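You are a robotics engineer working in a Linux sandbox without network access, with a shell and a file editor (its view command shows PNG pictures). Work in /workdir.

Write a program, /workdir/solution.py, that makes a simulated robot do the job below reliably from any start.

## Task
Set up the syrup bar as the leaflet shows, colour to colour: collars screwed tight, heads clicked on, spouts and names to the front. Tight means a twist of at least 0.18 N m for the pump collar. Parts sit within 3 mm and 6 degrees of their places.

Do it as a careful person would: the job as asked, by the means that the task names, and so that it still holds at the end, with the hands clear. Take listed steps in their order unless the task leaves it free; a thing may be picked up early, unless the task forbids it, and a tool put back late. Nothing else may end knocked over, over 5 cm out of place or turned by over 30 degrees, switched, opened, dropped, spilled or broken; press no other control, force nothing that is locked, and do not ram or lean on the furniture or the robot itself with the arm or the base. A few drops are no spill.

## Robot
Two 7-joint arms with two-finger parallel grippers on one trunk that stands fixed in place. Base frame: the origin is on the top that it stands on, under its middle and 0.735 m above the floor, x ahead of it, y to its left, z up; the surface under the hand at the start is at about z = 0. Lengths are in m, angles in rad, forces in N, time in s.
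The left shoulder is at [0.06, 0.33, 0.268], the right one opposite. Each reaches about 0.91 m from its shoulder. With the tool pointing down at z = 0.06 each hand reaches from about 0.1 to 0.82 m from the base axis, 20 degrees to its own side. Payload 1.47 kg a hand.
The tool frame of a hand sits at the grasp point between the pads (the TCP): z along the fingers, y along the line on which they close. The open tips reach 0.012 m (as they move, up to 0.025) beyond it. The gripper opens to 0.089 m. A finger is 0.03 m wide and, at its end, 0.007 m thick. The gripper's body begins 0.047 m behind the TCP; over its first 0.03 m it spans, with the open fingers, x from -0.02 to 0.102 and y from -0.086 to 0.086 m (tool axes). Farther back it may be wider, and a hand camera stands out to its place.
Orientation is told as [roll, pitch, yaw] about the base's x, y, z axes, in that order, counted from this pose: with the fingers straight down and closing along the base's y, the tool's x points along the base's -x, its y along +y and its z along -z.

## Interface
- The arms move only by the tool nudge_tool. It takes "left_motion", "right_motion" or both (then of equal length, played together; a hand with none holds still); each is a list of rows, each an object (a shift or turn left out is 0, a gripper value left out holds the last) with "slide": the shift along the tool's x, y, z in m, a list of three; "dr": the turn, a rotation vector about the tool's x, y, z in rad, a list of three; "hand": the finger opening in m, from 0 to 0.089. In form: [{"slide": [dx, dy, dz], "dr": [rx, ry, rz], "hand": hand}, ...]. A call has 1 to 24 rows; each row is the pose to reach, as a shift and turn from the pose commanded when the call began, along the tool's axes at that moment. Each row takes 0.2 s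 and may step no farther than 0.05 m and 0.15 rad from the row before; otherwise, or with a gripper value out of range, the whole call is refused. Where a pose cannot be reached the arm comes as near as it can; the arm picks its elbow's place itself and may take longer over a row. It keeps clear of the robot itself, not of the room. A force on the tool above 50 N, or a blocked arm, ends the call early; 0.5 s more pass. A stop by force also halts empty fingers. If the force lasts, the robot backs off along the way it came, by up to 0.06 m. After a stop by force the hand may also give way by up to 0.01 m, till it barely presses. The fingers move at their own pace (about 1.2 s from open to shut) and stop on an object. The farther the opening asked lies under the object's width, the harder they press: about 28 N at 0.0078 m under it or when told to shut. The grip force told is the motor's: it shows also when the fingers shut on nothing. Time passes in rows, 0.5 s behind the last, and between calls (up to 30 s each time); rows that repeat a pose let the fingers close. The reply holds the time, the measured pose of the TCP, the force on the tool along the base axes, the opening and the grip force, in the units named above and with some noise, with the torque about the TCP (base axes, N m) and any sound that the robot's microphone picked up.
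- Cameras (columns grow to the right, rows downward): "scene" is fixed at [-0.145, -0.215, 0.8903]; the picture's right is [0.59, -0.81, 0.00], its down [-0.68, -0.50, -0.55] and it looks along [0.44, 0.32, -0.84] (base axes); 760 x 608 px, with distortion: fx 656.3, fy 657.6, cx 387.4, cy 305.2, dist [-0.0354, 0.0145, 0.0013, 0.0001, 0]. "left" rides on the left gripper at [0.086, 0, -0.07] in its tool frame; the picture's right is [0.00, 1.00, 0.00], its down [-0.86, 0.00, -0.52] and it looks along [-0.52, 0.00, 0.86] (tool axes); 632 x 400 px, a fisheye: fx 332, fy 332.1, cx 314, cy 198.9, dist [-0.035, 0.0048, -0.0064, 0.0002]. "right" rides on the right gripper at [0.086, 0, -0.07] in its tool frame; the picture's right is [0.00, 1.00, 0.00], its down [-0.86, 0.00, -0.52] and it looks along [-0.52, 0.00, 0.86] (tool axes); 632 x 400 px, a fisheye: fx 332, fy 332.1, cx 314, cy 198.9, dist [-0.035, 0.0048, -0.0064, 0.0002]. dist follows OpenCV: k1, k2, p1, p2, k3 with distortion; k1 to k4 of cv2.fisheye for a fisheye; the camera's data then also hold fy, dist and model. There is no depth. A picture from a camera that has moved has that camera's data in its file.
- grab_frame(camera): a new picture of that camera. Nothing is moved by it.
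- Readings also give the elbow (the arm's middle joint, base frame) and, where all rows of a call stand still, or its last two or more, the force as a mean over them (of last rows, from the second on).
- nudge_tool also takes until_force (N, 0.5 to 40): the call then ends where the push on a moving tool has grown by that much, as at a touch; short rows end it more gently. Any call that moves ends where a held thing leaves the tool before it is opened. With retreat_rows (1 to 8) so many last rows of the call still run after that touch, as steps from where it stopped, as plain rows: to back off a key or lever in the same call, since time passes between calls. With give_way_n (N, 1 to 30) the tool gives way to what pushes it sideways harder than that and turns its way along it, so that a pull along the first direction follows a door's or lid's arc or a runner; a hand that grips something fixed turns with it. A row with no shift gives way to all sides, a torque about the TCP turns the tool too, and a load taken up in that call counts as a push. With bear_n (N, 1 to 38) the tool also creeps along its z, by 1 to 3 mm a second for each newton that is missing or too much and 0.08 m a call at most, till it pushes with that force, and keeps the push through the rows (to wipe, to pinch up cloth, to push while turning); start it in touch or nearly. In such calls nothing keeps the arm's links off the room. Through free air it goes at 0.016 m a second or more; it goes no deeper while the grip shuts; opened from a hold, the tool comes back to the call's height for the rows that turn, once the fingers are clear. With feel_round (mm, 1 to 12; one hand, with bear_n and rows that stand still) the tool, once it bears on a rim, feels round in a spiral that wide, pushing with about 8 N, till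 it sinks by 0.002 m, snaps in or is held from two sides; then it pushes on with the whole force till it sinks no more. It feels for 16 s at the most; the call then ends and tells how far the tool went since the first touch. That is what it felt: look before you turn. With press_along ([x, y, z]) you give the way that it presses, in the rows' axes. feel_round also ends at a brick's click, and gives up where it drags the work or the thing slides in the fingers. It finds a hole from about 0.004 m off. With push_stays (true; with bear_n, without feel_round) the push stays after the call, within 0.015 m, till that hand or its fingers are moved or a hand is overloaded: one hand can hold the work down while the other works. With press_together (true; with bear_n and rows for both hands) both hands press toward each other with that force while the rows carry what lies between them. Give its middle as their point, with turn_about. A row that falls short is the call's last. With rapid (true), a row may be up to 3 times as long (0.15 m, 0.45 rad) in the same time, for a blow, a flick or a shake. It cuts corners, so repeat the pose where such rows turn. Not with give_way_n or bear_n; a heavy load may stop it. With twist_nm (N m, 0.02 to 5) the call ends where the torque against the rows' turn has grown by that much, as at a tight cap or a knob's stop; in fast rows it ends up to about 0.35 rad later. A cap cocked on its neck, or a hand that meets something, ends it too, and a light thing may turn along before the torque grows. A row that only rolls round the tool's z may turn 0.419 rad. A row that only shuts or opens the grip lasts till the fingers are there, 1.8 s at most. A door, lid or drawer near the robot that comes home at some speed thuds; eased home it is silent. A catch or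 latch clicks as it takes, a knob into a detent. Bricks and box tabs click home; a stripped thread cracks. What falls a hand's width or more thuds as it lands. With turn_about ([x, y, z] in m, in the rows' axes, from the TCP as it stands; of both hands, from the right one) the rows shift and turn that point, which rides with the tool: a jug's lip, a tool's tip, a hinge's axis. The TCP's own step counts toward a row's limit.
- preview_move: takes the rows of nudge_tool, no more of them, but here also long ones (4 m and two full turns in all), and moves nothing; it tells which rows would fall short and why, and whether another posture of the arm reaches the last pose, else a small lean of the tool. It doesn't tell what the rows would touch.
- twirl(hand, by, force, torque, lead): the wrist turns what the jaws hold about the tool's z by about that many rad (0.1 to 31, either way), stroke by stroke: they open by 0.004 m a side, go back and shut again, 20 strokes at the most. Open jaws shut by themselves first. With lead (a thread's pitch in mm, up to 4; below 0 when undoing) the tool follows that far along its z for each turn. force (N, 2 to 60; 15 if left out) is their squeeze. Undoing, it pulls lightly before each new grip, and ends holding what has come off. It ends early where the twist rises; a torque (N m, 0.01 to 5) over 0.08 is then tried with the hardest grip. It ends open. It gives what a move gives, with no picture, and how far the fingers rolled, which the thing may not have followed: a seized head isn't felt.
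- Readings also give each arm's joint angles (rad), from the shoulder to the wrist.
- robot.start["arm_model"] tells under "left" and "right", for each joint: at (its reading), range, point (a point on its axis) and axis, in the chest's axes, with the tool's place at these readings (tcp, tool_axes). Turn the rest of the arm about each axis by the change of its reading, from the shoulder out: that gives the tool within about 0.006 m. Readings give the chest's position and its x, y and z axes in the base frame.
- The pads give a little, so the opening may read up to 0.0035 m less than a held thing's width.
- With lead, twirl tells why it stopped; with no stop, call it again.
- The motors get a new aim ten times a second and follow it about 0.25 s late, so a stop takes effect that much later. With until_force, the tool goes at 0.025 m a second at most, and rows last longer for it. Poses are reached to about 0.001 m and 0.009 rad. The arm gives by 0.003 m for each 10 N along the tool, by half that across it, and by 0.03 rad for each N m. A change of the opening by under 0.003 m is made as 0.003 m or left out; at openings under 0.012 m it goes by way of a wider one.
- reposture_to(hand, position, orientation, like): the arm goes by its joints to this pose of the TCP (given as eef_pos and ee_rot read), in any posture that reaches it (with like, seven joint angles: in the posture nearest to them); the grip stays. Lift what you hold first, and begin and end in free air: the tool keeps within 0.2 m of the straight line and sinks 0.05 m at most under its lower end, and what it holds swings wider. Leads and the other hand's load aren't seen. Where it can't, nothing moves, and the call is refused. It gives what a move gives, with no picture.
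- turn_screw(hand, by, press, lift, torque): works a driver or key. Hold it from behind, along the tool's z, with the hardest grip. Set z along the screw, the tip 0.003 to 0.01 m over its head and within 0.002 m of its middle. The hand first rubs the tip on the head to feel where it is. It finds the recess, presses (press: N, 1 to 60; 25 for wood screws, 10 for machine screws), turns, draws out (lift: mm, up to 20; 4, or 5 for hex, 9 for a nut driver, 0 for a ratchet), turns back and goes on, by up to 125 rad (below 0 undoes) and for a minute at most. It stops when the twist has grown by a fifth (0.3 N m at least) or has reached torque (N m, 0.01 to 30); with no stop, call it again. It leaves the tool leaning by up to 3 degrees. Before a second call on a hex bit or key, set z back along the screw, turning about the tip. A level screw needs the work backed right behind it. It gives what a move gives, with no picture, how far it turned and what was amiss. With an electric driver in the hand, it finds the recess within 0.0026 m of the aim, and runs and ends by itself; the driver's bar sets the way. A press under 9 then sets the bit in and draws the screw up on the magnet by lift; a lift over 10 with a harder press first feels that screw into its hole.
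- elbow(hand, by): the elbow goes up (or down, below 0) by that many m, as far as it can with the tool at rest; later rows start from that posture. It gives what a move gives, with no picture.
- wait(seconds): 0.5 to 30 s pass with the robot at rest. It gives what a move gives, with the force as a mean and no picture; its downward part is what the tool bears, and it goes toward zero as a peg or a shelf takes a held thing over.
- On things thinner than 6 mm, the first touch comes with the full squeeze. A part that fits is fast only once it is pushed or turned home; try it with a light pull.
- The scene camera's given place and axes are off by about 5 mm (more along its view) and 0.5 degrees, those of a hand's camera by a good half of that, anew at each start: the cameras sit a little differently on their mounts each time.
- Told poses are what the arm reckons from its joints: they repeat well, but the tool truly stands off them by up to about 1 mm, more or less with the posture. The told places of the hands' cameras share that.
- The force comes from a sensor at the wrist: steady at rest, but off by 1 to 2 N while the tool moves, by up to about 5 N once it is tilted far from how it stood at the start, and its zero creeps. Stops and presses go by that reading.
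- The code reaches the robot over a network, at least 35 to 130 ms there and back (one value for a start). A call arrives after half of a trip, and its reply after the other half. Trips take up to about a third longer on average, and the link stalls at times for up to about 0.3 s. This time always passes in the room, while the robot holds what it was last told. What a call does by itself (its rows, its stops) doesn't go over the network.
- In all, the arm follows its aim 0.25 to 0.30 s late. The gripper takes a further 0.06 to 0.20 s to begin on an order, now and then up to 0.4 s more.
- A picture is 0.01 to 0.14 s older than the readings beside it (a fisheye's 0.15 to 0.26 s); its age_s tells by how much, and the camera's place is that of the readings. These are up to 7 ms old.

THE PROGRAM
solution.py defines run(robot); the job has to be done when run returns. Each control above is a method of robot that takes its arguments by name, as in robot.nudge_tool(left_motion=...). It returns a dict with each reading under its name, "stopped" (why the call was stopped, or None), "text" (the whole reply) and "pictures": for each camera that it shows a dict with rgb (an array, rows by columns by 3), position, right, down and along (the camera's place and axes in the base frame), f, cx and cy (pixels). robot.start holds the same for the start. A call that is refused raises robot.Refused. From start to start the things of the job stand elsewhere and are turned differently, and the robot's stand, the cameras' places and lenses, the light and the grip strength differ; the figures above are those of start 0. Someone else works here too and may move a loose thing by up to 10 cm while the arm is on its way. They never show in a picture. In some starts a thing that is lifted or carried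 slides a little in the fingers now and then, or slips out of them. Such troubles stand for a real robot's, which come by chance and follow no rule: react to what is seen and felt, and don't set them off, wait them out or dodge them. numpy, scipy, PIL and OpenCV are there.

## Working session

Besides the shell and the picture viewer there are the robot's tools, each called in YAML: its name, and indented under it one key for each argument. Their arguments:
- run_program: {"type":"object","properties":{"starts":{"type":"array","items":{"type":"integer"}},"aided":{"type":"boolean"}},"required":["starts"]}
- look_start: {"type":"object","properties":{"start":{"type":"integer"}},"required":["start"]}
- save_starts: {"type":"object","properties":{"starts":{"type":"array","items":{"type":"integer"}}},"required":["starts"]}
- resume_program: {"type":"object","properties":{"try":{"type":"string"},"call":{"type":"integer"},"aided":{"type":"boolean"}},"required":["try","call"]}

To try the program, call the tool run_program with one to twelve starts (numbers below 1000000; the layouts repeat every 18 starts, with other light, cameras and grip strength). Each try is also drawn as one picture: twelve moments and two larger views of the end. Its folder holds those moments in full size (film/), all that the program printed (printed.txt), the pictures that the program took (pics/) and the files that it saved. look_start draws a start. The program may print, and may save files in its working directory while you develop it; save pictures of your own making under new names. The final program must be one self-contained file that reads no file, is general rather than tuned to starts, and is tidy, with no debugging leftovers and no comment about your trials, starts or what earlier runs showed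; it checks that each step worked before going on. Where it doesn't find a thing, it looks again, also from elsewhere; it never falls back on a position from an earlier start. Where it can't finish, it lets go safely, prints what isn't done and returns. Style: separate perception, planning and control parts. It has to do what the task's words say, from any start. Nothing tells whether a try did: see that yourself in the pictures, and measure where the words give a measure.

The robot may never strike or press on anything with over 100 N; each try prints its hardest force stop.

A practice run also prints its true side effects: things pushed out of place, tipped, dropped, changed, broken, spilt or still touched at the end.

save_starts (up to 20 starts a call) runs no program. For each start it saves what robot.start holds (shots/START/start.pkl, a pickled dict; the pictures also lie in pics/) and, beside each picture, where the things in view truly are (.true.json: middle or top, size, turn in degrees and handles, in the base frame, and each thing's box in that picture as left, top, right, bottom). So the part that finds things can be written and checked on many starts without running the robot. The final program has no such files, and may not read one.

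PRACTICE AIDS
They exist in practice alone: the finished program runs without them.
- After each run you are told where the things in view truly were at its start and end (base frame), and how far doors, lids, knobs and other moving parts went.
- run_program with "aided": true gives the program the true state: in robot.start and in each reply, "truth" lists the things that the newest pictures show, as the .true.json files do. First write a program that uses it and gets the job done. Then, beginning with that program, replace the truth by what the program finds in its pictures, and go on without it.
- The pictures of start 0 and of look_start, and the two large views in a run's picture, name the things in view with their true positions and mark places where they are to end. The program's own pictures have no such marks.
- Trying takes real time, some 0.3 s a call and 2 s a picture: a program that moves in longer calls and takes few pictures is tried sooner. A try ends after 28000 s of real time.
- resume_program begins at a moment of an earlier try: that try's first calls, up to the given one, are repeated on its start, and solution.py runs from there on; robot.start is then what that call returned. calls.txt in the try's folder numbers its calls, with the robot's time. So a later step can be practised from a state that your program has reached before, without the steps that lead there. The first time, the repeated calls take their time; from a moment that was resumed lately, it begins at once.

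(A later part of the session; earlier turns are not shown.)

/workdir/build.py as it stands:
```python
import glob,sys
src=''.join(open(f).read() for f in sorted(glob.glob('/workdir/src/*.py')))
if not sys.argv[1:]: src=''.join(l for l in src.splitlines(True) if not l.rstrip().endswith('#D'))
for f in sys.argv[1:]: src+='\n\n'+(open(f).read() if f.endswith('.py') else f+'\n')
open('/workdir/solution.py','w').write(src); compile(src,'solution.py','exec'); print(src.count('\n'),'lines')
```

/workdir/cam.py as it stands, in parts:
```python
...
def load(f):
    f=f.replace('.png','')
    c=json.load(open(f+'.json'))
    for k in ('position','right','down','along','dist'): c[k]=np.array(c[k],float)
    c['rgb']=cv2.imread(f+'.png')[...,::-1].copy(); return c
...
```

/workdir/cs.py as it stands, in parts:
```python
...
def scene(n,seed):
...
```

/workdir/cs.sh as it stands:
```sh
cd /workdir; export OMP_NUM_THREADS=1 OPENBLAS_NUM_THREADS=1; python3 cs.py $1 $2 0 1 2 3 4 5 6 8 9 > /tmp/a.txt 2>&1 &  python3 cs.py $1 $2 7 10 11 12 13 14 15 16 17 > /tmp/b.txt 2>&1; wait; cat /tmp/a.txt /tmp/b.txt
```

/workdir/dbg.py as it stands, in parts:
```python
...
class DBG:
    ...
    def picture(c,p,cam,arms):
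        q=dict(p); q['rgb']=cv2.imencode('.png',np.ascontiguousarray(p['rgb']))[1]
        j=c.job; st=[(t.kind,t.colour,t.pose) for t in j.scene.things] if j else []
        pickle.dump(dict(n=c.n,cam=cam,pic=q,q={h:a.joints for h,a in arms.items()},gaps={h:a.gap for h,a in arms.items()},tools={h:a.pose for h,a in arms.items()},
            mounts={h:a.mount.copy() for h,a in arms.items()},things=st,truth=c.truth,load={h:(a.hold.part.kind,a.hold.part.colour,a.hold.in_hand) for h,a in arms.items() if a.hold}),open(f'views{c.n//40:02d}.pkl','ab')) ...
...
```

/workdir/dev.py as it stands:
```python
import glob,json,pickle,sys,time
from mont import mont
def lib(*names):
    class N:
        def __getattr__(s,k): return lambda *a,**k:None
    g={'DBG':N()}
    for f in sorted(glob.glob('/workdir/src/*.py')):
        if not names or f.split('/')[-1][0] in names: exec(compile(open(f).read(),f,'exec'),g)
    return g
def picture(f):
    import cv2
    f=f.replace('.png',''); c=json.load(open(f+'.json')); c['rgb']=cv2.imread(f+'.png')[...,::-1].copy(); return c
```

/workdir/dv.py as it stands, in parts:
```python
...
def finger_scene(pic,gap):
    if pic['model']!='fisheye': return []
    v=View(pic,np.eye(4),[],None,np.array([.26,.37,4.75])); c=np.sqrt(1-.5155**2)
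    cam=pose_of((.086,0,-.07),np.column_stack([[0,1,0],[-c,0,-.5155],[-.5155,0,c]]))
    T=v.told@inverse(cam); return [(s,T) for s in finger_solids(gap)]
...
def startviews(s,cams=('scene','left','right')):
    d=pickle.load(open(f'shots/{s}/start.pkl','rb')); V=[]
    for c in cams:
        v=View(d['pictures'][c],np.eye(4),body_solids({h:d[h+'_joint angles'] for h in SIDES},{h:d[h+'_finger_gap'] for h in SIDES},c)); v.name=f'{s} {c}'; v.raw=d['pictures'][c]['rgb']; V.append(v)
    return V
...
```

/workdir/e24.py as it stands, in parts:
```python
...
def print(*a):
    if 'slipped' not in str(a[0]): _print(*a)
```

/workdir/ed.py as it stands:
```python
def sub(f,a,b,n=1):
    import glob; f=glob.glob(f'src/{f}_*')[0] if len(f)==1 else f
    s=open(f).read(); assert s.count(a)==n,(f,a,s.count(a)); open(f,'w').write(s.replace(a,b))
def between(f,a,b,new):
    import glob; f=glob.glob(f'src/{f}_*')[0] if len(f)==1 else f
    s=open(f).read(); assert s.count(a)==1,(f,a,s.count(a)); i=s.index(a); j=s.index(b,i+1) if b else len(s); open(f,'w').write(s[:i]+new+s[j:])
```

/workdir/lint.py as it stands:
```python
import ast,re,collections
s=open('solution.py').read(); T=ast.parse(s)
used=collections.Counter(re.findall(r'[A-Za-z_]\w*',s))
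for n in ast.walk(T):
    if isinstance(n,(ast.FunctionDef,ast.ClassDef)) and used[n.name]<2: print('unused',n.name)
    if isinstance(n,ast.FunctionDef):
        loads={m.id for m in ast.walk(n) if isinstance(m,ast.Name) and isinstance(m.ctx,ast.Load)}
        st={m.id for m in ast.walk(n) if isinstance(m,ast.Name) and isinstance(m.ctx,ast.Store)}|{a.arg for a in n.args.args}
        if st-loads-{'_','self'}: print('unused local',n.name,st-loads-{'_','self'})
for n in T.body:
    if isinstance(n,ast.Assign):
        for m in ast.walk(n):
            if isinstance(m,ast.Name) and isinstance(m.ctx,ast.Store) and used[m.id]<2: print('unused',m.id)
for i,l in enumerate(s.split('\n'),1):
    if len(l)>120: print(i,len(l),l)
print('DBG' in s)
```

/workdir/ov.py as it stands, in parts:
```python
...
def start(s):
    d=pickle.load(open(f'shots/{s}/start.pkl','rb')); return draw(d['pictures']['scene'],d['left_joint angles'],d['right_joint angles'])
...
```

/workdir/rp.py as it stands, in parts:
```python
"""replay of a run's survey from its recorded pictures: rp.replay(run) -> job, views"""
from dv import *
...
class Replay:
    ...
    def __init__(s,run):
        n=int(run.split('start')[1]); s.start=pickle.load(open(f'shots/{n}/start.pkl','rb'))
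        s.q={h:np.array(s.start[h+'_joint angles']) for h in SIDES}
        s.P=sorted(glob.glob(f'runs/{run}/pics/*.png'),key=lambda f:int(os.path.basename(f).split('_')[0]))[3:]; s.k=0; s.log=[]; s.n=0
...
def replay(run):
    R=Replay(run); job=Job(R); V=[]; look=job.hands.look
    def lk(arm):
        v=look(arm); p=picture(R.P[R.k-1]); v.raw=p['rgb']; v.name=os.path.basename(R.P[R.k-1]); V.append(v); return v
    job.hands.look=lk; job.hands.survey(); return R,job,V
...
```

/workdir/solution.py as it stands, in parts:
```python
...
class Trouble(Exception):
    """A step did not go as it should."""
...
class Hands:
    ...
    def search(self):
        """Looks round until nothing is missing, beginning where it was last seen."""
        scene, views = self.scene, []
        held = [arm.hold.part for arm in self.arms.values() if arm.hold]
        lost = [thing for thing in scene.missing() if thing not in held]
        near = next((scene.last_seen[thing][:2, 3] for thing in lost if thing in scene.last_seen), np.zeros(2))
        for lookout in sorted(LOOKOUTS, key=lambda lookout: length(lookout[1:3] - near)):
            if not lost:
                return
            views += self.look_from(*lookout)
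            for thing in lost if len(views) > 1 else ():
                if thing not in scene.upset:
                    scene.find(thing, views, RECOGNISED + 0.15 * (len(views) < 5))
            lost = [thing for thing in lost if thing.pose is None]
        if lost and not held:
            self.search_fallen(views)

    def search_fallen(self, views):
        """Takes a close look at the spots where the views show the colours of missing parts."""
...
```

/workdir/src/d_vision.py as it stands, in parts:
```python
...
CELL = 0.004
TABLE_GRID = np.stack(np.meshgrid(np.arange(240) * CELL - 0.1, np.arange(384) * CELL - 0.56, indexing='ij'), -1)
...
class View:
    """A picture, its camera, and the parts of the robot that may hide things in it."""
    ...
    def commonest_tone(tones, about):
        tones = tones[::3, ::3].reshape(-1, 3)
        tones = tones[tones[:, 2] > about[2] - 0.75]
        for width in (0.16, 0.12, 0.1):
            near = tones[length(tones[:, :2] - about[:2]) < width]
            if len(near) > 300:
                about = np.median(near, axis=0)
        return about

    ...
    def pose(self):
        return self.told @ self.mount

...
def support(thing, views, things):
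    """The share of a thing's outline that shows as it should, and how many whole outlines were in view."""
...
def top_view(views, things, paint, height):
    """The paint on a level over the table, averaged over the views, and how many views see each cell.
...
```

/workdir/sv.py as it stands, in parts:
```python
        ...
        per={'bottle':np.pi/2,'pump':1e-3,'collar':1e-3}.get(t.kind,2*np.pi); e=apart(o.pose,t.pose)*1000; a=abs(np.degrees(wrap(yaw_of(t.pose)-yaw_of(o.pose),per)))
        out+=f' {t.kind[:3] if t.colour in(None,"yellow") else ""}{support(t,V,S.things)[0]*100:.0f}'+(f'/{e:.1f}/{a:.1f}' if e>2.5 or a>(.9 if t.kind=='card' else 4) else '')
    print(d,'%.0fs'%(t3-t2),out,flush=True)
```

```bash
cd /workdir && python3 - <<'EOF'
from ed import *
sub('d','tones = tones[tones[:, 2] > about[2] - 0.75]','tones = tones[tones[:, 2] > min(about[2] - 0.5, 4.0)]')
EOF
cat > y3.py <<'EOF'
"""survey under other casts: y3.py run rg gb light"""
import os; os.environ['OMP_NUM_THREADS']=os.environ['OPENBLAS_NUM_THREADS']='1'
import rp
from rp import *
cv2.setNumThreads(1)
run=sys.argv[1]; pic=rp.picture
for spec in sys.argv[2:]:
    want=np.array(eval(spec)); n=int(run.split('start')[1]); st=pickle.load(open(f'shots/{n}/start.pkl','rb'))
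    W={c:v.wood for c,v in zip(('scene','left','right'),startviews(n))}
    def cast(rgb,c):
        if not want.size: return rgb
        d=want-W[c]; return np.clip((rgb+8.)*np.exp([d[2]+d[0],d[2],d[2]-d[1]])-8,0,255).astype(np.uint8)
    def p2(f):
        p=pic(f); p['rgb']=cast(p['rgb'],f.split('_')[-1][:-4]); return p
    rp.picture=p2; init=Replay.__init__
    def i2(s,run,init=init):
        init(s,run)
        for c,p in s.start['pictures'].items(): p['rgb']=cast(p['rgb'],c)
    Replay.__init__=i2; R,job,V=replay(run); Replay.__init__=init; S=job.scene
    print(spec,' '.join(f'{t.kind[:3] if t.colour in (None,"yellow") else ""}'+('NONE' if t.pose is None else f'{support(t,V,S.things)[0]*100:.0f}') for t in S.loose),[None if t.pose is None else (t.pose[:2,3]*1000).round().tolist() for t in S.fixtures],flush=True)
EOF
(python3 y3.py 048_start280 '[]' '[.43,.52,5.1]' '[.26,.37,4.1]' '[.13,.48,4.7]') & (python3 y3.py 048_start280 '[.11,.2,4.75]' '[.26,.37,5.3]' '[.38,.25,4.7]' '[.26,.37,4.75]'); wait
```

```text
[.11,.2,4.75] cad67 bot68 86 63 car55 58 57 hea70 86 79 pum63 85 85 col87 86 78 [[521.0, 189.0], [360.0, 492.0], [467.0, -92.0], [752.0, 20.0], [-21.0, 804.0], None]
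[] cad66 bot61 83 65 car52 56 59 hea68 82 87 pum54 85 86 col87 86 78 [[521.0, 189.0], [360.0, 492.0], [467.0, -92.0], [752.0, 20.0], [-21.0, 804.0], None]
[.26,.37,5.3] cad67 bot66 86 65 car50 55 59 hea68 85 85 pum59 85 86 col87 87 78 [[521.0, 189.0], [360.0, 492.0], [467.0, -92.0], [752.0, 20.0], [-21.0, 804.0], None]
[.43,.52,5.1] cad67 bot60 85 65 car49 54 60 hea67 79 89 pum54 85 86 col87 87 79 [[521.0, 189.0], [360.0, 492.0], [467.0, -92.0], [752.0, 20.0], [-21.0, 804.0], None]
[.26,.37,4.1] cad66 bot59 86 63 car51 56 55 hea65 79 82 pum56 85 85 col87 87 79 [[521.0, 189.0], [360.0, 492.0], [467.0, -92.0], [752.0, 20.0], [-21.0, 804.0], None]
[.38,.25,4.7] cad67 bot64 85 65 car53 56 59 hea68 79 86 pum59 85 86 col88 87 79 [[521.0, 189.0], [360.0, 492.0], [467.0, -92.0], [752.0, 20.0], [-21.0, 804.0], None]
[.13,.48,4.7] cad66 bot62 88 64 car53 58 57 hea68 86 82 pum57 85 85 col88 86 78 [[521.0, 189.0], [360.0, 492.0], [467.0, -92.0], [752.0, 20.0], [-21.0, 804.0], None]
[.26,.37,4.75] cad66 bot63 85 64 car52 57 58 hea69 84 85 pum58 85 85 col87 86 78 [[521.0, 189.0], [360.0, 492.0], [467.0, -92.0], [752.0, 20.0], [-21.0, 804.0], None]
```

```bash
cd /workdir && cat > y4.py <<'EOF'
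"""wall margins on recorded surveys"""
import os; os.environ['OMP_NUM_THREADS']=os.environ['OPENBLAS_NUM_THREADS']='1'
from dv import *
cv2.setNumThreads(1)
for d in sorted(glob.glob('runs/04[68]_start*'))[int(sys.argv[1])::2]:
    W={}; V=[]
    for f in sorted(glob.glob(d+'/pics/*.png'))[:14]:
        c=f.split('_')[-1][:-4]
        if c=='scene': continue
        p=picture(f); v=View(p,np.eye(4),finger_scene(p,.089),None,W.get(c)); W.setdefault(c,v.wood); V.append(v)
    out=''
    for n in (2,4,13):
        wood,count=top_view(V[:n],[],'wood',0.); known=cv2.erode((count>0).astype(np.uint8),np.ones((5,5)))>0
        slope=np.dstack(np.gradient(cv2.GaussianBlur(wood,(0,0),1)))[known]; solid=cv2.erode((wood>.6).astype(np.uint8),np.ones((7,7)))>0
        for facing in (0,np.pi/2,-np.pi/2):
            best=(0,0)
            for a in facing+np.radians(np.arange(-15,15.5,.5)):
                nn=np.array([np.cos(a),np.sin(a)]); cells=np.maximum(TABLE_GRID[known]@nn/CELL,0).round().astype(int)
                drop=np.convolve(np.bincount(cells,-slope@nn),np.ones(5),'same'); drop[:125]=0; best=max(best,(drop.max()*CELL,drop.argmax()*CELL))
            out+=f' {best[0]:.2f}@{best[1]:.2f}({(TABLE_GRID[solid]@(np.cos(facing),np.sin(facing))).max():.2f})'
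        out+=' |'
    print(d[-3:],out,flush=True)
EOF
python3 y4.py 0 & python3 y4.py 1; wait
```

```text
259  0.63@0.67(0.69) 0.17@0.77(0.73) 0.01@0.55(0.56) | 0.63@0.67(0.69) 0.69@0.77(0.76) 0.01@0.55(0.56) | 0.64@0.67(0.69) 0.64@0.77(0.76) 0.01@0.57(0.56) |
258  0.46@0.52(0.74) 0.19@0.77(0.75) 0.01@0.56(0.56) | 0.46@0.52(0.74) 0.62@0.79(0.77) 0.02@0.56(0.56) | 0.56@0.74(0.74) 0.60@0.78(0.77) 0.01@0.66(0.56) |
261  0.60@0.72(0.71) 0.15@0.71(0.67) 0.01@0.66(0.56) | 0.60@0.72(0.71) 0.65@0.67(0.67) 0.01@0.63(0.56) | 0.59@0.72(0.71) 0.61@0.68(0.66) 0.01@0.71(0.56) |
260  0.58@0.68(0.71) 0.15@0.75(0.79) 0.04@0.50(0.56) | 0.58@0.68(0.71) 0.63@0.74(0.79) 0.04@0.56(0.56) | 0.62@0.68(0.72) 0.61@0.74(0.78) 0.04@0.50(0.56) |
263  0.70@0.71(0.76) 0.37@0.69(0.75) 0.01@0.63(0.56) | 0.70@0.71(0.76) 0.60@0.68(0.75) 0.01@0.60(0.56) | 0.71@0.71(0.76) 0.60@0.68(0.74) 0.01@0.61(0.56) |
262  0.52@0.74(0.75) 0.49@0.80(0.81) 0.01@0.73(0.56) | 0.52@0.74(0.75) 0.73@0.79(0.81) 0.01@0.73(0.56) | 0.70@0.74(0.75) 0.65@0.79(0.80) 0.03@0.50(0.56) |
265  0.55@0.72(0.79) 0.09@0.68(0.62) 0.01@0.62(0.56) | 0.55@0.72(0.79) 0.62@0.66(0.65) 0.01@0.70(0.56) | 0.57@0.72(0.72) 0.71@0.66(0.65) 0.01@0.61(0.56) |
264  0.45@0.66(0.67) 0.02@0.61(0.65) 0.01@0.71(0.56) | 0.45@0.66(0.67) 0.54@0.69(0.69) 0.01@0.55(0.56) | 0.58@0.66(0.67) 0.57@0.69(0.69) 0.02@0.50(0.56) |
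267  0.78@0.72(0.83) 0.13@0.74(0.84) 0.02@0.50(0.56) | 0.78@0.72(0.83) 0.64@0.78(0.84) 0.02@0.53(0.56) | 0.81@0.72(0.77) 0.64@0.78(0.83) 0.01@0.62(0.56) |
266  0.66@0.68(0.71) 0.04@0.50(0.78) 0.01@0.54(0.56) | 0.66@0.68(0.71) 0.56@0.74(0.78) 0.01@0.59(0.56) | 0.70@0.68(0.71) 0.62@0.74(0.78) 0.01@0.65(0.56) |
269  0.68@0.72(0.74) 0.11@0.77(0.82) 0.03@0.50(0.56) | 0.68@0.72(0.74) 0.60@0.79(0.82) 0.01@0.63(0.56) | 0.72@0.72(0.74) 0.66@0.79(0.82) 0.01@0.63(0.56) |
268  0.58@0.72(0.86) 0.18@0.77(0.70) 0.01@0.56(0.56) | 0.58@0.72(0.86) 0.60@0.80(0.78) 0.01@0.56(0.56) | 0.57@0.72(0.77) 0.65@0.79(0.78) 0.01@0.69(0.56) |
271  0.54@0.71(0.70) 0.28@0.67(0.66) 0.01@0.70(0.56) | 0.54@0.71(0.70) 0.66@0.67(0.66) 0.01@0.70(0.56) | 0.54@0.71(0.70) 0.63@0.67(0.66) 0.01@0.63(0.56) |
270  0.61@0.72(0.77) 0.30@0.78(0.72) 0.01@0.53(0.56) | 0.61@0.72(0.77) 0.69@0.79(0.77) 0.01@0.60(0.56) | 0.59@0.72(0.77) 0.66@0.78(0.77) 0.01@0.65(0.56) |
273  0.58@0.74(0.79) 0.24@0.78(0.71) 0.01@0.56(0.56) | 0.58@0.74(0.79) 0.70@0.79(0.77) 0.01@0.56(0.56) | 0.58@0.74(0.79) 0.68@0.78(0.76) 0.01@0.57(0.56) |
272  0.66@0.70(0.75) 0.09@0.62(0.68) 0.00@0.57(0.56) | 0.66@0.70(0.75) 0.58@0.63(0.68) 0.00@0.57(0.56) | 0.67@0.70(0.75) 0.58@0.63(0.68) 0.01@0.57(0.56) |
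275  0.44@0.72(0.75) 0.21@0.70(0.64) 0.01@0.67(0.56) | 0.44@0.72(0.75) 0.73@0.70(0.68) 0.01@0.67(0.56) | 0.52@0.73(0.74) 0.65@0.70(0.68) 0.01@0.64(0.56) |
274  0.59@0.72(0.76) 0.28@0.78(0.73) 0.02@0.54(0.56) | 0.59@0.72(0.76) 0.66@0.77(0.76) 0.02@0.55(0.56) | 0.60@0.73(0.76) 0.67@0.77(0.76) 0.01@0.69(0.56) |
277  0.61@0.67(0.69) 0.18@0.76(0.72) 0.01@0.53(0.56) | 0.61@0.67(0.69) 0.67@0.77(0.76) 0.01@0.55(0.56) | 0.64@0.67(0.69) 0.64@0.77(0.76) 0.01@0.63(0.56) |
276  0.63@0.72(0.74) 0.29@0.78(0.75) 0.02@0.54(0.56) | 0.63@0.72(0.74) 0.63@0.78(0.76) 0.02@0.55(0.56) | 0.62@0.73(0.74) 0.61@0.78(0.76) 0.01@0.70(0.56) |
279  0.46@0.72(0.78) 0.01@0.66(0.66) 0.01@0.68(0.56) | 0.46@0.72(0.78) 0.53@0.68(0.67) 0.01@0.68(0.56) | 0.57@0.73(0.72) 0.63@0.68(0.67) 0.01@0.66(0.56) |
278  0.56@0.69(0.72) 0.19@0.76(0.80) 0.01@0.52(0.56) | 0.56@0.69(0.72) 0.65@0.75(0.80) 0.00@0.65(0.56) | 0.62@0.69(0.72) 0.64@0.75(0.79) 0.01@0.62(0.56) |
281  0.72@0.70(0.76) 0.19@0.68(0.72) 0.01@0.50(0.56) | 0.72@0.70(0.76) 0.56@0.69(0.72) 0.01@0.55(0.56) | 0.71@0.71(0.76) 0.53@0.68(0.73) 0.00@0.56(0.56) |
280  0.69@0.74(0.75) 0.41@0.80(0.80) 0.01@0.68(0.56) | 0.69@0.74(0.75) 0.71@0.80(0.80) 0.01@0.68(0.56) | 0.73@0.74(0.75) 0.66@0.80(0.80) 0.01@0.68(0.56) |
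```

```bash
cd /workdir && python3 - <<'EOF'
from ed import *
sub('h','''        if lost and not held:
            self.search_fallen(views)
''','''        if len(lost) > len(scene.loose) / 3:
            raise Trouble('too little is recognised to go any closer')
        if lost and not held:
            self.search_fallen(views)
''')
EOF
python3 build.py && python3 lint.py; diff solution.py solution_048.txt; cp solution.py solution_051.txt; cp -r src src_051; cat mall.sh; timeout 100 python3 mock.py 3 | tail -3
```

```text
2468 lines
unused __str__
False
463d462
< TABLE_MIDDLE = np.array(list(itertools.product(np.arange(0.14, 0.46, 0.01), np.arange(-0.45, 0.6, 0.01), [0])))
472,473c471
<     def __init__(self, picture, mount, robot_solids, fingertips=None, wood=None):
<         """wood: about what tone this camera gives the table; without it, the picture has to show the table's middle."""
---
>     def __init__(self, picture, mount, robot_solids, fingertips=None):
486,487c484
<         self.wood = self.commonest_tone(tones, self.table_tone(tones) if wood is None else wood)
<         self.tones = tones - self.wood
---
>         self.tones = tones - self.wood_tone(tones[::3, ::3].reshape(-1, 3))
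490,494d486
<     def table_tone(self, tones):
<         pixels = self.project(TABLE_MIDDLE)
<         clear = np.all(Obstacles(self.robot_solids).entries(self.pose[:3, 3], TABLE_MIDDLE) > 1, axis=1)
<         return np.median(self.sample(tones, pixels[None])[0, clear & self.shows(pixels)], axis=0)
< 
496,498c488,489
<     def commonest_tone(tones, about):
<         tones = tones[::3, ::3].reshape(-1, 3)
<         tones = tones[tones[:, 2] > min(about[2] - 0.5, 4.0)]
---
>     def wood_tone(tones):
>         wood = np.array([0.26, 0.37, 4.75], np.float32)
500c491
<             near = tones[length(tones[:, :2] - about[:2]) < width]
---
>             near = tones[(length(tones[:, :2] - wood[:2]) < width) & (tones[:, 2] > 4.0)]
502,503c493,494
<                 about = np.median(near, axis=0)
<         return about
---
>                 wood = np.median(near, axis=0)
>         return wood
1727d1717
<         self.wood = None            # the tone that the camera gives the table
1873,1876c1863
<     view = View(picture, arm.mount, solids, fingertips, arm.wood)
<     if arm.wood is None:
<         arm.wood = view.wood
<     return view
---
>     return View(picture, arm.mount, solids, fingertips)
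2015,2016d2001
<         if len(lost) > len(scene.loose) / 3:
<             raise Trouble('too little is recognised to go any closer')
cd /workdir; export OMP_NUM_THREADS=1 OPENBLAS_NUM_THREADS=1; (python3 mock.py 0 1 2 3 4 5 6 7 8 > /tmp/a.txt 2>&1 &  python3 mock.py 9 10 11 12 13 14 15 16 17 > /tmp/b.txt 2>&1; wait); cat /tmp/a.txt /tmp/b.txt | grep -v "is set up" | uniq -c
The syrup bar is set up.
3 done 15 time 805 calls 363 looks 94 cpu 17 [] boL1.9
```

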